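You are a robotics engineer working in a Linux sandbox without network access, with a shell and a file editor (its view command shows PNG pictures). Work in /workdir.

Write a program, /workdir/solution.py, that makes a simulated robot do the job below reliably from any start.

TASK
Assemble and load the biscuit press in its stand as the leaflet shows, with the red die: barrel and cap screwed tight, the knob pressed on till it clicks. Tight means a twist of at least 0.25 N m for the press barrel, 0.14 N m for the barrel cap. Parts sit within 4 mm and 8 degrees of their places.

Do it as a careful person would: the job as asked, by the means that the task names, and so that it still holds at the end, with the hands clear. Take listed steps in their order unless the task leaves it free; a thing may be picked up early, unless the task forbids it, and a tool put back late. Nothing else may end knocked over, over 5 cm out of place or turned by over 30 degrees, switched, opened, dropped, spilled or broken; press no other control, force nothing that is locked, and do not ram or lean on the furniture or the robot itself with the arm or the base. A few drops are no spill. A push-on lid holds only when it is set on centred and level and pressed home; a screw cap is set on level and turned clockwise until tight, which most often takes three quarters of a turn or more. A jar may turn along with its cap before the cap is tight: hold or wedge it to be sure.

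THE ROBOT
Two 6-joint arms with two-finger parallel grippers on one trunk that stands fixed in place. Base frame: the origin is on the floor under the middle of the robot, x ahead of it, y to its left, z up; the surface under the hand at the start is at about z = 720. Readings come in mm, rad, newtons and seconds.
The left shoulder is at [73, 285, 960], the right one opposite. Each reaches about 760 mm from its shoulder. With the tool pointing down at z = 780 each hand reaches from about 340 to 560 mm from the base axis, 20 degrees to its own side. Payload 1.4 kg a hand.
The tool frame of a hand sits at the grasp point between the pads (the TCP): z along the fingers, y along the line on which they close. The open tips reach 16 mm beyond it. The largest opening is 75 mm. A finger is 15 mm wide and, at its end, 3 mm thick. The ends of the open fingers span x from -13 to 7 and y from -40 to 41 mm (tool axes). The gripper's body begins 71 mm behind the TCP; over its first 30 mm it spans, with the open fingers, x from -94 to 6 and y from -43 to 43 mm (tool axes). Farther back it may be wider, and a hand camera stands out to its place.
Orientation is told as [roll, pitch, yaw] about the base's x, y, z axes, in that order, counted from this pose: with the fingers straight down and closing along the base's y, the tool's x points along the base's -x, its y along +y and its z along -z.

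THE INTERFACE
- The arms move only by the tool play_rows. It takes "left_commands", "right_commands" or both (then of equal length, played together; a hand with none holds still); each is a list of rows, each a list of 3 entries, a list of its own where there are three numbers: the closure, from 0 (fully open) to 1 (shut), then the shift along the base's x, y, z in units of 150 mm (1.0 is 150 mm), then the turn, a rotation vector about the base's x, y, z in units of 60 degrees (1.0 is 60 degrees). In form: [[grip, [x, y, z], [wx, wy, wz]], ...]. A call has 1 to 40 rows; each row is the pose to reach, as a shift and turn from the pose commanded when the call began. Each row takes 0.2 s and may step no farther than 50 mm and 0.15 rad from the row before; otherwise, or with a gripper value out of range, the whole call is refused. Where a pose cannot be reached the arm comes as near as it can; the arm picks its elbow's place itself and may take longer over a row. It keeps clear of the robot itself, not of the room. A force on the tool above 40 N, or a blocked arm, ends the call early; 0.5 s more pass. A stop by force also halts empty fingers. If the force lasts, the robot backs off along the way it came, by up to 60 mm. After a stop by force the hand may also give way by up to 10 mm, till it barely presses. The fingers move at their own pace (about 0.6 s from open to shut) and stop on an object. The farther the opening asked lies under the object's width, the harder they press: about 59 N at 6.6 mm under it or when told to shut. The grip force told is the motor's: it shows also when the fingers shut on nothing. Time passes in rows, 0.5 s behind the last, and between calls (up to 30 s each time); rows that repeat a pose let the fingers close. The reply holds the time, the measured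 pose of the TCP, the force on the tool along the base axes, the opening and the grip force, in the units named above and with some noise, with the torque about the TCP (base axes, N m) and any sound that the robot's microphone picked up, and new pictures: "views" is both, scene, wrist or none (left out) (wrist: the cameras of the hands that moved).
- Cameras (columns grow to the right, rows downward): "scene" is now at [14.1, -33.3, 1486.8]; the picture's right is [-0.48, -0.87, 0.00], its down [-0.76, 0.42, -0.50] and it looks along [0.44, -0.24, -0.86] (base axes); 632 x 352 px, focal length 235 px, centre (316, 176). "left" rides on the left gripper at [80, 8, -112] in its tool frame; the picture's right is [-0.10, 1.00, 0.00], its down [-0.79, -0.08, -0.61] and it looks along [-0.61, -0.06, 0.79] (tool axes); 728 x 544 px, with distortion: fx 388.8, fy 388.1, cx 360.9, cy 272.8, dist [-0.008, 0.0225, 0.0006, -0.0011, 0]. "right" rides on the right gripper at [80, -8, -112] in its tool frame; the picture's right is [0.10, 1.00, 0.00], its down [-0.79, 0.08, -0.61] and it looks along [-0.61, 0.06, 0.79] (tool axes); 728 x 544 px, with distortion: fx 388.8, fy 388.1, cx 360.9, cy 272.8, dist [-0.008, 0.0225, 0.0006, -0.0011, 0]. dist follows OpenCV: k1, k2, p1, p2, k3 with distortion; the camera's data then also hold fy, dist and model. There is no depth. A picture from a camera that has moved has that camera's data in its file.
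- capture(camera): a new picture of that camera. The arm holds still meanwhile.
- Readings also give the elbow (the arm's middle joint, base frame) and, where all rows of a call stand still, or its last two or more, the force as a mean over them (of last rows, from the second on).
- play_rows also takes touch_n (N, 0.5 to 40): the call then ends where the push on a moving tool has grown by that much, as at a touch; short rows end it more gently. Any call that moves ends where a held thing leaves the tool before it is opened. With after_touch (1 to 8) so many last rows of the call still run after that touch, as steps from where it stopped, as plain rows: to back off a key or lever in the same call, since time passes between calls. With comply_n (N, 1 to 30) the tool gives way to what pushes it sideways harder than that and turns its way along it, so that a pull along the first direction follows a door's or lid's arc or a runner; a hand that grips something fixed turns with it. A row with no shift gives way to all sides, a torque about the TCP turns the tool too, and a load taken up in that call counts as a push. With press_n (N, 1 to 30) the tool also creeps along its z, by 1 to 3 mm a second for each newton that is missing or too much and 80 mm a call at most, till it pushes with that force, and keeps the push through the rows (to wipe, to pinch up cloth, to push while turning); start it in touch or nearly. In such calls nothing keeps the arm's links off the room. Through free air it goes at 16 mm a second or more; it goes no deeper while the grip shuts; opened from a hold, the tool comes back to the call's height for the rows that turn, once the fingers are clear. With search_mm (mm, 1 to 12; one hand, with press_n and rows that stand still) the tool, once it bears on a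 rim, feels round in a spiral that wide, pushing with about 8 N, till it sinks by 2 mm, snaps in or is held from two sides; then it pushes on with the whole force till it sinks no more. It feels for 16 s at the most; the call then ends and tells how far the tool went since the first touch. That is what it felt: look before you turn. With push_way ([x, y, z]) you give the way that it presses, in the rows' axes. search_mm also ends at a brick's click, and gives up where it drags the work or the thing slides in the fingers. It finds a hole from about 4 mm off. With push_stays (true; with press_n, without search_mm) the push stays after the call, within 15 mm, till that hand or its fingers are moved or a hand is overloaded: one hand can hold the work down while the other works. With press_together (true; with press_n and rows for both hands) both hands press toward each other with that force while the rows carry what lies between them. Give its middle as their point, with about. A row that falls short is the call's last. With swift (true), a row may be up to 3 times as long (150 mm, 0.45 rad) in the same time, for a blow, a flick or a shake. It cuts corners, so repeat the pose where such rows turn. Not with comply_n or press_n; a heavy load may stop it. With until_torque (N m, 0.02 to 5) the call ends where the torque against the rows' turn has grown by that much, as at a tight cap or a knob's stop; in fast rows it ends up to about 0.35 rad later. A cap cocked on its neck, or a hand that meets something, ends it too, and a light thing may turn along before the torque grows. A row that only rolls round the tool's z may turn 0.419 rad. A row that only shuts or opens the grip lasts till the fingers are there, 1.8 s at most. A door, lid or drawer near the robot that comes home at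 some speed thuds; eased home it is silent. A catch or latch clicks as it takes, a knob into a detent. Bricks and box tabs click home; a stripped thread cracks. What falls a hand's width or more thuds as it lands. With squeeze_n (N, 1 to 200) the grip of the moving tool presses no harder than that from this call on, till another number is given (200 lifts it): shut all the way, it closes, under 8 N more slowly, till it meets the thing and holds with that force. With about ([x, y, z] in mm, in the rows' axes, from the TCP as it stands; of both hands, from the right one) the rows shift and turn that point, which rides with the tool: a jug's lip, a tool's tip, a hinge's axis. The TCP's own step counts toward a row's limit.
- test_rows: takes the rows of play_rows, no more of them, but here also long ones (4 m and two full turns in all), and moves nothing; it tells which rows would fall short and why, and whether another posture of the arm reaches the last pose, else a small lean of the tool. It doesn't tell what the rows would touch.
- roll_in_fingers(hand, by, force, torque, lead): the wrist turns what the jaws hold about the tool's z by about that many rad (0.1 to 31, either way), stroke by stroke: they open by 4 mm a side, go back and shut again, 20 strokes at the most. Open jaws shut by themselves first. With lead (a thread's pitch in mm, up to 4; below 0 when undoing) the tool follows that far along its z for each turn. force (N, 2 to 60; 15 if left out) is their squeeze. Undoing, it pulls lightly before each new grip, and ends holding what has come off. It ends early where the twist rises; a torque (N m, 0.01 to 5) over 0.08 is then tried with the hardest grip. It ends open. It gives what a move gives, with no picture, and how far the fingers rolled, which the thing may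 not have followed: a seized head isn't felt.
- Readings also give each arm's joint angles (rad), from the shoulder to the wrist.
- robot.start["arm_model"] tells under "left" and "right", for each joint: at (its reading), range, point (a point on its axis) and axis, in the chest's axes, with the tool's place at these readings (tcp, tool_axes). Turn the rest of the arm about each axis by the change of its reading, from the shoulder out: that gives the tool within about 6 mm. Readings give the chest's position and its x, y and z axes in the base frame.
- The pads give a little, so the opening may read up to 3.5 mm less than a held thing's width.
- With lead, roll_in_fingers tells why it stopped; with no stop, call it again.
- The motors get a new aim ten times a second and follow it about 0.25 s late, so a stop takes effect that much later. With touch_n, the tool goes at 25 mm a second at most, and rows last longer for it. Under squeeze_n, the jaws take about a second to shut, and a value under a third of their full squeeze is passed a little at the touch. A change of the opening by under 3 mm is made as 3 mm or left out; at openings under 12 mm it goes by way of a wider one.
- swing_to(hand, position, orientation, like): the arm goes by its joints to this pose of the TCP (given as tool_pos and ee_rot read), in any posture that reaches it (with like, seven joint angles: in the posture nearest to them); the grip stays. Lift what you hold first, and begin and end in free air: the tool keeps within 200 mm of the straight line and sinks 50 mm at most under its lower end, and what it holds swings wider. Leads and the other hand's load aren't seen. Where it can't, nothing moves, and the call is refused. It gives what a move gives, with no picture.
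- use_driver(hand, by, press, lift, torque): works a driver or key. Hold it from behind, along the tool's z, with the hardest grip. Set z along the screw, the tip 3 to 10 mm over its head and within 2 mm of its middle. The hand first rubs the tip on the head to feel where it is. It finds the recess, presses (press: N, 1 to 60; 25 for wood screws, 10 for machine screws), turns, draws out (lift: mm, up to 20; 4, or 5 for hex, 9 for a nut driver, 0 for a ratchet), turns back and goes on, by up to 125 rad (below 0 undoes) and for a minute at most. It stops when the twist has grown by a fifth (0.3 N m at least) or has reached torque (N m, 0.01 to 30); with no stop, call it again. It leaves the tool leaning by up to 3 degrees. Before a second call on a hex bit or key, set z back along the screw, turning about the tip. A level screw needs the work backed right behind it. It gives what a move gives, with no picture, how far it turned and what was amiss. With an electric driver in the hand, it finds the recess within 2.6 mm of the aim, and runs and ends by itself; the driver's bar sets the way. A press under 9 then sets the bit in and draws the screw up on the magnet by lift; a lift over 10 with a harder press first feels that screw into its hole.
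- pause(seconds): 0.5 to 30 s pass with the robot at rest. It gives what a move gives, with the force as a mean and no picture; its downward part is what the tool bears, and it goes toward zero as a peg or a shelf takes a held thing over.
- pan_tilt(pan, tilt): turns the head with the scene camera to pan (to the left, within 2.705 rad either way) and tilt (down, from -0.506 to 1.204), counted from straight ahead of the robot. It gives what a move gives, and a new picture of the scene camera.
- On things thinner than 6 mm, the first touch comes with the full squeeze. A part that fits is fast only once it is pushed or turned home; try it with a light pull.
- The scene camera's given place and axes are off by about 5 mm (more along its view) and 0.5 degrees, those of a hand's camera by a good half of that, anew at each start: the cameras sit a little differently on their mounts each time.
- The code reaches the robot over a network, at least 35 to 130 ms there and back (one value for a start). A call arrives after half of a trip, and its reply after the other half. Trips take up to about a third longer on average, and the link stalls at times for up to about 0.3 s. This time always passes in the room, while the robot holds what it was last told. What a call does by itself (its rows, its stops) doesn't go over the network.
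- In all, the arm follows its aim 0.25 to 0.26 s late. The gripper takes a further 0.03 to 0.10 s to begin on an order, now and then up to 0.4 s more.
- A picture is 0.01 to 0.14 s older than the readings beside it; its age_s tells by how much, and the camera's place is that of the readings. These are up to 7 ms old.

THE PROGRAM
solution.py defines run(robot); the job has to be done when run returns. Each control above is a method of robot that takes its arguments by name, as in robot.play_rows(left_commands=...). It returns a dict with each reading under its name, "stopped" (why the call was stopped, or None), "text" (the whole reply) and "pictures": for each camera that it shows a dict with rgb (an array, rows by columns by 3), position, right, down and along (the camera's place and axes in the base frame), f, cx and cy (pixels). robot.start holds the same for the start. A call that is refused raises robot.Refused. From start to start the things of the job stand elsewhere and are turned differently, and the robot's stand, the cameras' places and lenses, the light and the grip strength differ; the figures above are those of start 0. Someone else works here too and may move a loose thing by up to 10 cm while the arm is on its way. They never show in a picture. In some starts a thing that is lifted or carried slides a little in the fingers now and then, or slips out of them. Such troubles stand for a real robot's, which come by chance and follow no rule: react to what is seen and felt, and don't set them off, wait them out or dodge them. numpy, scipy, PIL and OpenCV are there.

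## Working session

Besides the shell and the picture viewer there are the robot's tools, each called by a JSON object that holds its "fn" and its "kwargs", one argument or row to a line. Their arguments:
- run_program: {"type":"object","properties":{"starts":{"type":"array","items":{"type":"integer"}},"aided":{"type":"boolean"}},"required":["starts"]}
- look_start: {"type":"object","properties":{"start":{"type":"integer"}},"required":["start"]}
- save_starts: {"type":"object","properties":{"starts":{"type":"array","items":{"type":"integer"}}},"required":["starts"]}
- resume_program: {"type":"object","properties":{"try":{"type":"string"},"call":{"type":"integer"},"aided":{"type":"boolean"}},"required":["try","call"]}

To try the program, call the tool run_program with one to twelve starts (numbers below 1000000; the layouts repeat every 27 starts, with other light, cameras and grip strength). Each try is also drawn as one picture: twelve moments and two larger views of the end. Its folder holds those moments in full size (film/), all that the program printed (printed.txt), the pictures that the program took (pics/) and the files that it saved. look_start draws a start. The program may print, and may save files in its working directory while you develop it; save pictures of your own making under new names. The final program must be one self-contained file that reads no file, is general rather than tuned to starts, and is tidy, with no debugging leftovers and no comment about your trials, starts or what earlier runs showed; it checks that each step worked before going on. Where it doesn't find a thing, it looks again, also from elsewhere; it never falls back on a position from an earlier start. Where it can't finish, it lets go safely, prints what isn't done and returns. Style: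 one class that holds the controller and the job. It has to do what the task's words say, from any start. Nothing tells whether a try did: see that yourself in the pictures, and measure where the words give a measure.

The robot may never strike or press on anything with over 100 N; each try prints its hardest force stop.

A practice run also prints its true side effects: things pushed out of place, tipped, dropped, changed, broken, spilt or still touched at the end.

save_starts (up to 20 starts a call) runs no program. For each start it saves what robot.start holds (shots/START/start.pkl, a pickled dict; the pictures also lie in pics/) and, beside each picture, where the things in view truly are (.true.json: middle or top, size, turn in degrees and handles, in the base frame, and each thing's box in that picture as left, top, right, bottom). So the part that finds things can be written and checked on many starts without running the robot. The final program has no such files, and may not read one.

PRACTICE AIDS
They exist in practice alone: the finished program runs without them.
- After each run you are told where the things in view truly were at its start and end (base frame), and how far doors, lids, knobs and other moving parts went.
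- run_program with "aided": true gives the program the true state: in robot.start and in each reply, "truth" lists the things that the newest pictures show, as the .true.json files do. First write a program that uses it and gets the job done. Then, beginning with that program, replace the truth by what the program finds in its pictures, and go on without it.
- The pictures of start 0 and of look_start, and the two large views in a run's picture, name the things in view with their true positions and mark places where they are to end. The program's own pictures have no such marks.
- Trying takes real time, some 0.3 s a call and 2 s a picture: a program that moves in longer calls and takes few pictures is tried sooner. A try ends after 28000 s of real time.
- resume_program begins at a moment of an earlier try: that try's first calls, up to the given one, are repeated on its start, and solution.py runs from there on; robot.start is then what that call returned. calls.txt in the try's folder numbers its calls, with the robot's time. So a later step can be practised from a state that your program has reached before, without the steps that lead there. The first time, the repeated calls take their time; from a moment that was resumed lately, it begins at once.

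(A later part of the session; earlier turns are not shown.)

View /tmp/s.png

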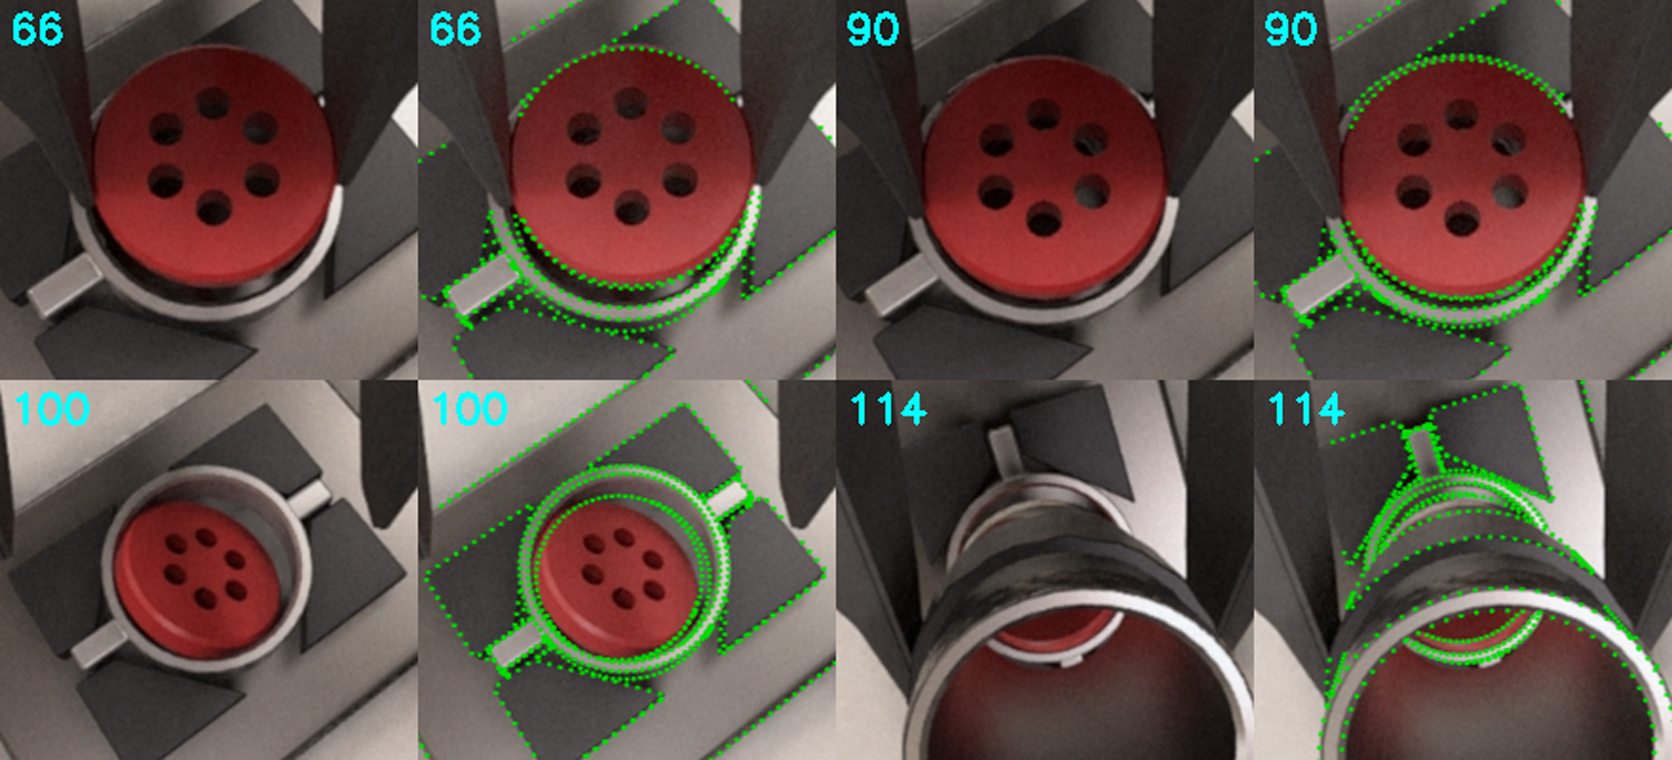

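```bash
cd /workdir; wc -l dev/src/*.py; cat dev/src/8_job.py
```

```text
   230 dev/src/1_geometry.py
   183 dev/src/2_models.py
   265 dev/src/3_vision.py
   265 dev/src/4_filter.py
   205 dev/src/5_finding.py
   196 dev/src/6_motion.py
   188 dev/src/7_planning.py
   510 dev/src/8_job.py
     3 dev/src/9_run.py
  2045 total
    # ------------------------------------------------------------ handling

    def confirm(self, view, name, doubt):
        """Whether the newest picture shows a thing where it is believed to be, or within this further doubt."""
        if name in view.seen and not shows(view, name):
            self.loosen(name, doubt)
            if not self.measure(view, name) or not shows(view, name):
                self.loosen(name, -doubt)
        return shows(view, name)

    def inspect(self, hand, name):
        """Take a picture and measure how a part lies in the fingers."""
        self.loosen(name, grip_doubt(self.frames[name], 1.0, 2.0))
        view = self.look(hand)
        self.confirm(view, name, grip_doubt(self.frames[name], 5, 12))
        return view

    def pick(self, name, plan):
        """Take a part as planned; False if it turns out to be elsewhere or is missed."""
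        hand, part = plan.hand, JOB[name]
        grasp = inv(self.world(name)) @ plan.frame @ plan.grasp
        self.park(other_hand(hand))
        self.opening[hand] = open_width(name)
        planned = self.world(name) @ grasp
        self.travel(hand, planned @ slide(Z, -BACK_OFF))
        for back in (22, 0):
            view = self.look(hand)
            if not shows(view, name):
                self.tried.append(planned)
                self.disbelieve(name)
                return False
            goal = self.world(name) @ grasp
            if self.mistaken(view, name) or pose_gap(planned, goal) > 14:
                self.lift(hand, HOVER)
                return False
            self.tried += [goal] * (back > 0)
            self.glide(hand, goal @ slide(Z, -back), 12, touch_n=15)
        self.look(hand)
        goal = self.world(name) @ grasp
        self.settle(hand, goal, PAD, 1.2, 3)
        if not self.clasp(hand, name, part.squeeze):
            self.let_go(hand, name)
            return False
        self.take(hand, name, inv(self.world(hand)) @ goal @ inv(plan.grasp))
        return True

    def clasp(self, hand, name, squeeze):
        """Shut the fingers; tells whether they have met something as wide as the part."""
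        self.grip(hand, 0, squeeze_n=squeeze)
        width = self.note(self.robot.pause(seconds=0.5))[hand + "_gripper_width"]
        return JOB[name].width - 8 < width < JOB[name].width + 6

    def take(self, hand, name, frame):
        """Note a part as gripped at this pose in the tool, and lift it clear; the pads may have squared it."""
        height = HOVER if self.parents[name] == "board" else JOB[name].entries[0] + 10 - self.height(name)
        axis = frame[:3, 2] * (1, 0, 1) / norm(frame[::2, 2])
        square = pose(PAD) @ pose(turn=np.cross(frame[:3, 2], axis)) @ pose(-PAD) @ frame
        square[1, 3] = 0
        askew = twist(inv(square) @ frame)
        self.origin, self.setbacks = self.world(hand) @ frame, 0
        self.believe(name, square, grip_doubt(square, 1.2, 2.0) + np.outer(askew, askew), hand)
        self.lift(hand, height)
        self.inspect(hand, name)

    def release(self, hand, name):
        """Stop pushing and open the fingers."""
        self.droop[hand] = np.zeros(6)
        self.glide(hand, self.world(hand))
        self.grip(hand, open_width(name))

    def let_go(self, hand, name, parent="board"):
        """Leave a part where it is and draw the hand away."""
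        if self.held(hand):
            self.attach(name, parent, spread(1.5, 1.5))
        self.release(hand, name)
        self.lift(hand, BACK_OFF)

    def choose_spot(self, hand, name, wanted):
        """Where to put a held part down: at one of the wanted poses, else at a free one, else where it lay.

        The part leans a little if the hand has no room otherwise.
        """
        turns = spin(Z, np.arange(-4, 5) * 3 * DEG if name == "ring" else np.arange(72) * 5 * DEG)
        choices = filter(None, (wanted, self.rest_poses(name), [self.origin]))
        for spots, tilt in product(choices, np.array([0, 8, -8, 16, -16]) * DEG):
            flat = np.vstack([spot @ turns for spot in spots])
            leaning = flat @ spin(self.frames[name][1, :3], tilt)
            lowest = carry(np.array([flat, leaning]), MODELS[name].skin)[..., 2].min(-1)
            options = slide(Z, lowest[0] - lowest[1]) @ leaning
            tools = options @ inv(self.frames[name])
            cost = sum(self.strain(hand, slide(Z, height) @ tools, open_width(name), 16, [name]) for height in (4, 25))
            if np.isfinite(cost.min()):
                return options[cost.argmin()]
        raise RuntimeError(f"there is no room to put the {name} down")

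    def set_down(self, hand, name, wanted=()):
        """Put a held part down; it stays in the hand if something is in the way."""
        spot = self.choose_spot(hand, name, wanted)
        self.travel(hand, slide(Z, 20) @ spot @ inv(self.frames[name]))
        self.inspect(hand, name)
        self.settle(hand, slide(Z, 5) @ spot @ inv(self.frames[name]), self.frames[name][:3, 3], 1.5, 3)
        self.glide(hand, slide(Z, -3) @ spot @ inv(self.frames[name]), 3)
        centre, place = carry(np.array([self.world(name), spot]), MODELS[name].centre[None])[:, 0]
        if centre[2] > place[2] + 5.5:
            self.blocked.append(place)
            self.lift(hand, BACK_OFF)
            raise InterruptedError(f"the {name} did not come to rest")
        self.let_go(hand, name)
        self.loosen(name, self.resting_doubt(name, self.frames[name], 2, 3))
        self.look(hand)

    def fetch(self, name):
        """Take a part, and put it down again if the plan says so; one that seems out of reach is sought anew."""
        plan = self.plan(name)
        if np.isfinite(plan.cost):
            if self.pick(name, plan) and plan.spots:
                self.set_down(plan.hand, name, plan.spots)
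        elif self.doubted(name, self.frames[name]):
            raise RuntimeError(f"the {name} is out of reach")
        else:
            self.disbelieve(name)

    # ------------------------------------------------------------ fitting

    def height(self, name):
        """Height of a part's foot over the foot of its base."""
        return self.world(name)[2, 3] - self.world(JOB[name].base)[2, 3]

    def aligned(self, name, height, turn):
        """The tool pose that holds a part upright over its base."""
        return self.seat(name, height) @ spin(Z, turn) @ inv(self.frames[name])

    def in_place(self, name):
        """Whether a part lies centred, level and deep enough in the press."""
        if self.parents[name] != "stand" or name == "knob" and not self.clicked:
            return False
        height = self.height(name)
        centre = carry(inv(self.seat(name, height)) @ self.world(name), MODELS[name].centre[None])[0]
        return name == "dough" or (norm(centre[:2]) < 3.5 and lean(self.world(name)) < 6 * DEG
                                   and height < JOB[name].rest + 3)

    def expect_stand(self, view):
        """A picture must show the press. If little of it fits, the arm is doubted too; if nothing does, it is lost."""
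        press = [name for name in view.seen if "stand" in (name, self.parents.get(name))]
        self.confirm(view, "stand", spread((3, 3, 0), (0, 0, 3)))
        if 2 * sum(shows(view, name) for name in press) < len(press):
            for j in range(6):
                self.loosen((view.camera[0], j), 0.3 * LINK_DOUBT[j])
            self.loosen("stand", spread((3, 3, 0), (0, 0, 1)))
            for name in sorted(press, key=lambda name: shows(view, name)):
                self.measure(view, name)
            if not any(shows(view, name) for name in press):
                self.lost.add("stand")
                raise InterruptedError("the stand has moved")

    def enter(self, hand, name, turn, entry):
        """Centre a part just over an opening and let it in, lifting it again while it meets the rim."""
        depth, trim = min(5, entry - self.release_height(name) + 1), np.zeros(3)
        for count, offset in enumerate(PECKS):
            self.settle(hand, pose(offset) @ self.aligned(name, entry + 4, turn), self.frames[name][:3, 3], 0.6)
            goal = pose(offset + trim) @ self.aligned(name, entry - depth, turn)
            self.glide(hand, goal, 2)
            if name in ("plunger", "knob"):
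                self.bear(hand, goal, 3.0)
            trim -= 0.6 * ((self.world(name) - self.seat(name, 0))[:3, 3] - offset) * (1, 1, 0)
            if count % 2 and JOB[name].base in ("stand", "ring"):       # higher up, it would tip the press
                self.rub(hand, name, goal, entry - 0.45 * depth)
            if self.height(name) < entry - 0.45 * depth:
                return True
            self.glide(hand, self.aligned(name, entry + 4, turn), 3)
            self.inspect(hand, name)
        return False

    def rub(self, hand, name, goal, height):
        """Take a part that rests on a rim round a tool pose, turning it to and fro, till it sinks below a height."""
        turns = np.outer(np.sin(np.arange(24) * np.pi / 3), Z) * DEG
        circle = np.pad(np.c_[rings((1, 0), count=24), turns], ((1, 1), (0, 0)))
        for radius in RUBS:
            if self.height(name) >= height:
                self.steer(hand, goal @ self.frames[name] @ nudge(radius * circle) @ inv(self.frames[name]))

    def release_height(self, name):
        """How deep a held part is lowered; one that is left to drop goes as deep as the fingertips allow."""
        part = JOB[name]
        if name not in DROPPED:
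            return part.release
        tips = np.insert(TIP_CORNERS + PAD[::2], 1, 0, 1)
        return part.release + part.tip - carry(inv(self.frames[name]), tips)[:, 2].min()

    def insert(self, hand, name):
        """Put a held part into the press; False if it has to be put down and taken anew."""
        part = JOB[name]
        turns = np.array([0, np.pi]) if name == "ring" else GRASP_TURNS
        holds = spin(Z, turns) @ inv(self.frames[name])
        brace, cost = min(((brace, self.seat_costs(hand, name, holds, brace)) for brace in self.braces(hand, name)),
                          key=lambda pair: pair[1].min())
        if not np.isfinite(cost.min()) or self.setbacks > 1:
            return False
        if brace:
            self.brace(other_hand(hand), brace)
            if not self.clasp(self.bracing, "plunger", 60):
                return False
        turn = turns[cost.argmin()]
        self.travel(hand, self.aligned(name, part.entries[0] + HOVER, turn))
        above = self.inspect(hand, name)
        self.expect_stand(above)
        self.settle(hand, self.aligned(name, part.entries[0] + 7, turn), self.frames[name][:3, 3], 1.0, 2)
        fitted = ((shows(self.inspect(hand, name), name) or shows(above, name))
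                  and all(self.enter(hand, name, turn, entry) for entry in part.entries)
                  and self.send_home(hand, name, self.aligned(name, self.release_height(name), turn)))
        if not fitted:
            self.glide(hand, self.aligned(name, part.entries[0] + HOVER, turn))
            return False
        self.let_go(hand, name, "stand")
        self.check_seat(hand, name, part.rest, turn)
        return True

    def send_home(self, hand, name, goal):
        """Lower a part that has entered to where it is let go; False if the knob does not click."""
        if name == "knob":
            return self.click_on(hand)
        if name == "plunger":
            self.shove(hand, goal)
        else:
            self.glide(hand, goal, 3)
        if name == "ring":
            self.rub(hand, name, goal, JOB[name].rest + 4)
        return True

    def shove(self, hand, goal):
        """Move the tool up or down to a pose against the plunger's friction."""
        way = np.sign((self.world(hand) - goal)[2, 3])
        self.glide(hand, goal, 3)
        for force in np.arange(1.5, 11, 1.5):
            if way * (self.world(hand) - goal)[2, 3] > 1.3:
                self.bear(hand, goal, way * force)

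    def click_on(self, hand):
        """Press the knob ever harder until it clicks, then lower the plunger with it; False if it does not."""
        self.sounds.clear()
        with suppress(InterruptedError):
            for force in np.arange(4, 38, 2.5):
                if self.sounds or not self.bear(hand, None, force):
                    break
        self.clicked = any(word in str(self.sounds) for word in ("click", "snap"))
        self.bear(hand)
        if self.clicked:
            self.believe("knob", self.frames["plunger"] @ slide(Z, JOB["knob"].seat), spread(0.5, 0.5), "stand")
            self.unbrace()
            self.slide_plunger(hand)
        else:
            self.tried += [self.world(hand), self.world(self.bracing)]
        return self.clicked

    def brace(self, hand, brace):
        """Lay the fingers on the cap from the side."""
        self.park(other_hand(hand))
        self.opening[hand] = brace.opening
        self.travel(hand, slide(Z, 10) @ self.collar() @ brace.hold @ slide(Z, -BACK_OFF))
        self.bracing = hand
        for back in (35, 0):
            self.loosen("plunger", spread(0.3, 0.3))
            self.expect_stand(self.look(hand))
            goal = slide(Z, 8) @ self.collar() @ brace.hold @ slide(Z, -back)
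            self.glide(hand, goal, 10)
            self.settle(hand, goal, BRACE_PAD, 1.5, 2)
        self.look(hand)
        self.settle(hand, slide(Z, 4) @ self.collar() @ brace.hold, BRACE_PAD, 0.7)
        self.bear(hand, self.collar() @ brace.hold, brace.force)

    def unbrace(self):
        """Take away the hand that lies on the cap, if one does."""
        hand, self.bracing = self.bracing, None
        if hand:
            self.release(hand, "knob")
            self.glide(hand, slide(Z, 8) @ self.world(hand) @ slide(Z, -BACK_OFF))
            self.park(hand)

    def plunger_offset(self):
        """How far the plunger has to rise: clear of the dough for the knob, and back once that is on."""
        self.clicked &= self.parents["knob"] == "stand"
        if self.clicked:
            self.believe("plunger", self.frames["knob"] @ slide(Z, -JOB["knob"].seat), spread(0.3, 0.3), "stand")
        return (JOB["plunger"].seat if self.clicked else RAISED) - self.height("plunger")

    def slide_plunger(self, hand):
        """Move the gripped plunger by its offset."""
        start = self.world(hand)
        self.shove(hand, slide(Z, self.plunger_offset()) @ start)
        self.frames["plunger"] = slide(Z, (self.world(hand) - start)[2, 3]) @ self.frames["plunger"]

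    def shift_plunger(self):
        """Take the plunger by its rod, or by the knob, and slide it to where it has to be."""
        name = "knob" if self.clicked else "plunger"
        hand, hold, brace = self.plan_shift(name)
        if brace:
            self.brace(other_hand(hand), brace)
        self.hover(hand, name, hold)
        self.expect_stand(self.look(hand))
        if self.reach_down(hand, name, hold, 40):
            self.slide_plunger(hand)
        self.let_go(hand, name)
        self.unbrace()
        self.check_seat(hand, name, JOB[name].seat if self.clicked else self.height(name))

    def check_seat(self, hand, name, height, turn=0.0):
        """Look for a part that has been let go in the press; it counts as lost unless it shows there."""
        self.loosen("stand", spread((0.5, 0.5, 0), (0, 0, 0.5)))
        for roll in (None, 0.6, -0.6):
            expected = inv(self.world("stand")) @ self.seat(name, height) @ spin(Z, turn)
            self.believe(name, expected, spread((0.6, 0.6, 5 if name == "plunger" else 1.5), (0.5, 0.5, 1)), "stand")
            view = self.look(hand) if roll is None else self.look_at(hand, self.world(name)[:3, 3], 260, roll)
            if view and (self.loaded(view) if name == "dough" else self.confirm(view, name, spread((1.5, 1.5, 6), 6))):
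                return True
        self.lost.add(name)
        return False

    def loaded(self, view):
        """Whether the mouth of the barrel shows the colour of the dough."""
        mouth = carry(self.relative(view.camera, "barrel")[0], rings((6, 100), (13, 100)))
        return sample(view.tints["yellow"] * view.free, project(view, mouth)[None]).mean() > 100

    def hover(self, hand, name, hold):
        """Bring an open hand over a part in the press."""
        self.park(other_hand(hand))
        self.opening[hand] = open_width(name)
        self.travel(hand, self.seat(name, self.height(name) + HOVER) @ hold)

    def reach_down(self, hand, name, hold, squeeze):
        """Grip a part that is in the press."""
        goal = self.seat(name, self.height(name)) @ hold
        self.glide(hand, goal, 6)
        self.settle(hand, goal, PAD, 0.8, 3)
        return self.clasp(hand, name, squeeze)

    def screw(self, name):
        """Turn a part down its thread, stroke by stroke; True once it is tight at the bottom."""
        part, (hand, stroke) = JOB[name], self.plan_stroke(name)
        # The motors measure a twist well only while the wrist is not bent sideways.
        straight = stroke[abs(self.aim(hand, self.seat(name, part.seat) @ stroke[:-3])[:, 4]).argmin()]
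        self.hover(hand, name, stroke[0])
        snug = False
        for _ in range(int(8 * 2 * np.pi / STROKE_STEP / len(stroke))):
            self.expect_stand(self.look(hand))
            axis, hold = self.seat(name, self.height(name)), straight if snug else stroke[0]
            if not self.reach_down(hand, name, hold, 60 if snug else 9):
                break
            stopped = self.tighten(hand, name) if snug else self.wind(hand, axis, stroke)
            turned = bearing(inv(axis) @ self.world(hand) @ inv(hold))
            self.frames[name] = self.frames[name] @ slide(Z, -PITCH * turned / (2 * np.pi))
            self.loosen(name, spread((0.1, 0.1, 0.5), 0.1))
            self.loosen("stand", spread((0.5, 0.5, 0), (0, 0, 1)))
            self.release(hand, name)
            if snug and stopped:
                self.lift(hand, BACK_OFF)
                self.check_seat(hand, name, self.height(name))
                return self.in_place(name) and self.height(name) < (part.rest + part.seat) / 2
            snug = not snug and (stopped or self.height(name) < part.seat + 0.5)
            back = bearing(inv(axis) @ self.world(hand) @ inv(stroke[0])) - snug * bearing(straight @ inv(stroke[0]))
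            turns = spin(Z, np.linspace(-back, 0, 12))
            self.follow(hand, self.aim(hand, axis @ turns @ (straight if snug else stroke[0])), 0.8)
        self.let_go(hand, name)
        return False

    def wind(self, hand, axis, stroke):
        """Take a lightly gripped part through one stroke; True if it resists on the way."""
        angles = np.arange(2 * len(stroke) - 1) * STROKE_STEP / 2
        sink = np.minimum(3, angles / DEG) + PITCH * angles / (2 * np.pi)
        tools = axis @ slide(Z, -sink) @ spin(Z, -angles) @ stroke[0]
        return bool(self.steer(hand, tools, until_torque=0.2)["stopped"])

    def tighten(self, hand, name):
        """Twist a part ever harder while pressing the stand down; True once it stands a surely tight twist."""
        start, wanted = self.world(hand), TIGHT[name] + TWIST_MARGIN
        torque, turned, twists = wanted, 0.0, [0.0]
        for _ in range(14):
            if not self.bear(hand, None, 12.0, torque):
                self.bear(hand, None, 4.0, torque)
            twists.append(self.reply[hand + "_moment"][2])
            before, turned = turned, bearing(self.world(hand) @ inv(start))
            if turned - before < 0.6 * DEG and np.mean(twists[-2:]) > wanted:
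                return True
            if turned > 15 * DEG:
                break
            torque = min(torque + np.clip(wanted + 0.08 - twists[-1], 0, 0.15), 2.5 * wanted)
        return False

    def push_stand(self, target):
        """Push the stand at its base toward a place; the board slides along. True once it is there."""
        self.refresh("stand")
        shift = (target - self.world("stand")[:3, 3]) * (1, 1, 0)
        if norm(shift) < 25:
            return True
        hand, way, tool = self.plan_push(shift / norm(shift))
        grasp = inv(self.world("stand")) @ tool
        self.park(other_hand(hand))
        self.opening[hand] = 0
        self.travel(hand, slide(Z, BACK_OFF) @ tool)
        self.expect_stand(self.look(hand))
        tool = self.world("stand") @ grasp
        self.glide(hand, tool, 8, touch_n=15)
        self.settle(hand, tool, TIP, 1.5, 2)
        self.lost.add("stand")
        pushed = max(self.plough(hand, tool, way, RUN_UP + min(shift @ way, LONGEST_PUSH)) - RUN_UP - 4, 0)
        self.glide(hand, slide(way, pushed - RUN_UP) @ tool, 6)
        self.lift(hand, BACK_OFF)
        self.lost.discard("stand")
        self.frames["board"] = slide(way, pushed) @ self.frames["board"]
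        self.loosen("board", spread((6, 6, 0), (0, 0, 2.5)))
        self.loosen("stand", spread((2, 2, 0), (0, 0, 2)))
        self.opening[hand] = 75
        for roll in (0.6, -0.6):
            if view := self.look_at(hand, self.world("stand")[:3, 3], 330, roll):
                self.expect_stand(view)
        return False

    def bring_stand_near(self):
        """Push the stand toward the farther shoulder unless both hands reach it; True if they do."""
        place = self.world("stand")[:3, 3]
        gap = max(((shoulder(hand) - place) * (1, 1, 0) for hand in SIDE), key=norm)
        if norm(gap) < BRACE_REACH:
            return True
        self.home = self.home or Record(stand=place, board=self.world("board"))
        return self.push_stand(place + gap * (1 - (BRACE_REACH - 35) / norm(gap)))

    # ------------------------------------------------------------ the job

    def recover(self, trouble):
        """After a stop: free the hands, and count what has left the fingers as lost."""
        self.note(self.robot.pause(seconds=1.5))
        self.unbrace()
        for hand in list(self.adrift):
            load = self.held(hand)
            if load and ("left the tool" in trouble or self.reply[hand + "_gripper_width"] < JOB[load].width - 8):
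                self.attach(load, "board", spread(1, 1))
                self.lost.add(load)
            if not self.held(hand):
                self.grip(hand, max(self.opening[hand], min(75, self.reply[hand + "_gripper_width"] + 25)))
            self.lift(hand, BACK_OFF)

    def secure(self, name):
        """Stand a part up that any jolt could set rolling off the board; True once it is safe."""
        self.refresh("stand", name)
        if self.parents[name] in SIDE:
            self.set_down(self.parents[name], name)
        elif precarious(name, self.frames[name]):
            self.fetch(name)
        else:
            return True
        return False

    def advance(self, name):
        """Take the next step that brings a part to its place; True once it is there and fast."""
        self.refresh("stand", JOB[name].base, name)
        hand = self.parents[name]
        if name == "knob" and hand == "board" and not self.bring_stand_near():
            return False
        if hand in SIDE:
            fitted = self.insert(hand, name)
            self.unbrace()
            if not fitted:
                self.set_down(hand, name)
                self.lost |= {"plunger"} if name == "knob" else set()
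        elif name == "knob" and abs(self.plunger_offset()) > 3:
            self.shift_plunger()
        elif self.in_place(name):
            return name not in TIGHT or self.screw(name)
        else:
            self.fetch(name)
        return False

    def persist(self, step, *args):
        """Repeat a step until it reports success, recovering from stops on the way."""
        trouble = None
        for _ in range(ATTEMPTS):
            try:
                if trouble:
                    self.recover(trouble)
                trouble = None
                if step(*args):
                    return
            except InterruptedError as stop:
                trouble = str(stop)
        raise RuntimeError(trouble or "it failed at every attempt")

    def withdraw(self):
        """Put down what the hands still hold and take them away."""
        for hand in SIDE:
            if load := self.held(hand):
                self.set_down(hand, load)
            self.park(hand)
        return True

    def run(self):
        to_do = list(JOB)
        try:
            self.persist(self.survey)
            self.persist(self.secure, "barrel")
            while to_do:
                self.persist(self.advance, to_do[0])
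                to_do.pop(0)
            if self.home:
                self.persist(self.push_stand, self.home.stand)
        except (RuntimeError, self.robot.Refused) as trouble:
            undone = f"fitting the {', '.join(to_do)}" if to_do else "putting the stand back"
            print(f"Not done: {undone} ({trouble}).")
        try:
            self.persist(self.withdraw)
        except (RuntimeError, self.robot.Refused) as trouble:
            print(f"The hands could not be taken clear ({trouble}).")
```

```bash
cd /workdir; cat dev/build.py
```

```text
import glob,sys,os,pickle,base64,zlib
src=''.join(open(f).read() for f in sorted(glob.glob('/workdir/dev/src/[0-9]*.py')))
open('/workdir/dev/main.py','w').write(src)
args=[a for a in sys.argv[1:] if ':' not in a];res=[a for a in sys.argv[1:] if ':' in a]
if args:
    if args[0]!='final': src+='\n\n'+open('/workdir/dev/harness.py').read()+'\n'+''.join(open('/workdir/dev/'+a+'.py').read() for a in args if a!='dev')
    if res:  # RUN:START:CALL -> state at an 'advance' snapshot
        run,start,call=map(int,res[0].split(':'));d=glob.glob('/workdir/runs/%03d_start%d*'%(run,start))[0]
        calls,snaps=pickle.load(open(d+'/log.pkl','rb'));k,n,a,st=[x for x in snaps if x[0] in('advance','mark') and x[1]==call][-1]
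        src+='\nRESUME=%r\n'%base64.b64encode(zlib.compress(pickle.dumps((calls[0][2],n,a,st))));print('resume',d,n,a)
    open('/workdir/solution.py','w').write(src)
```

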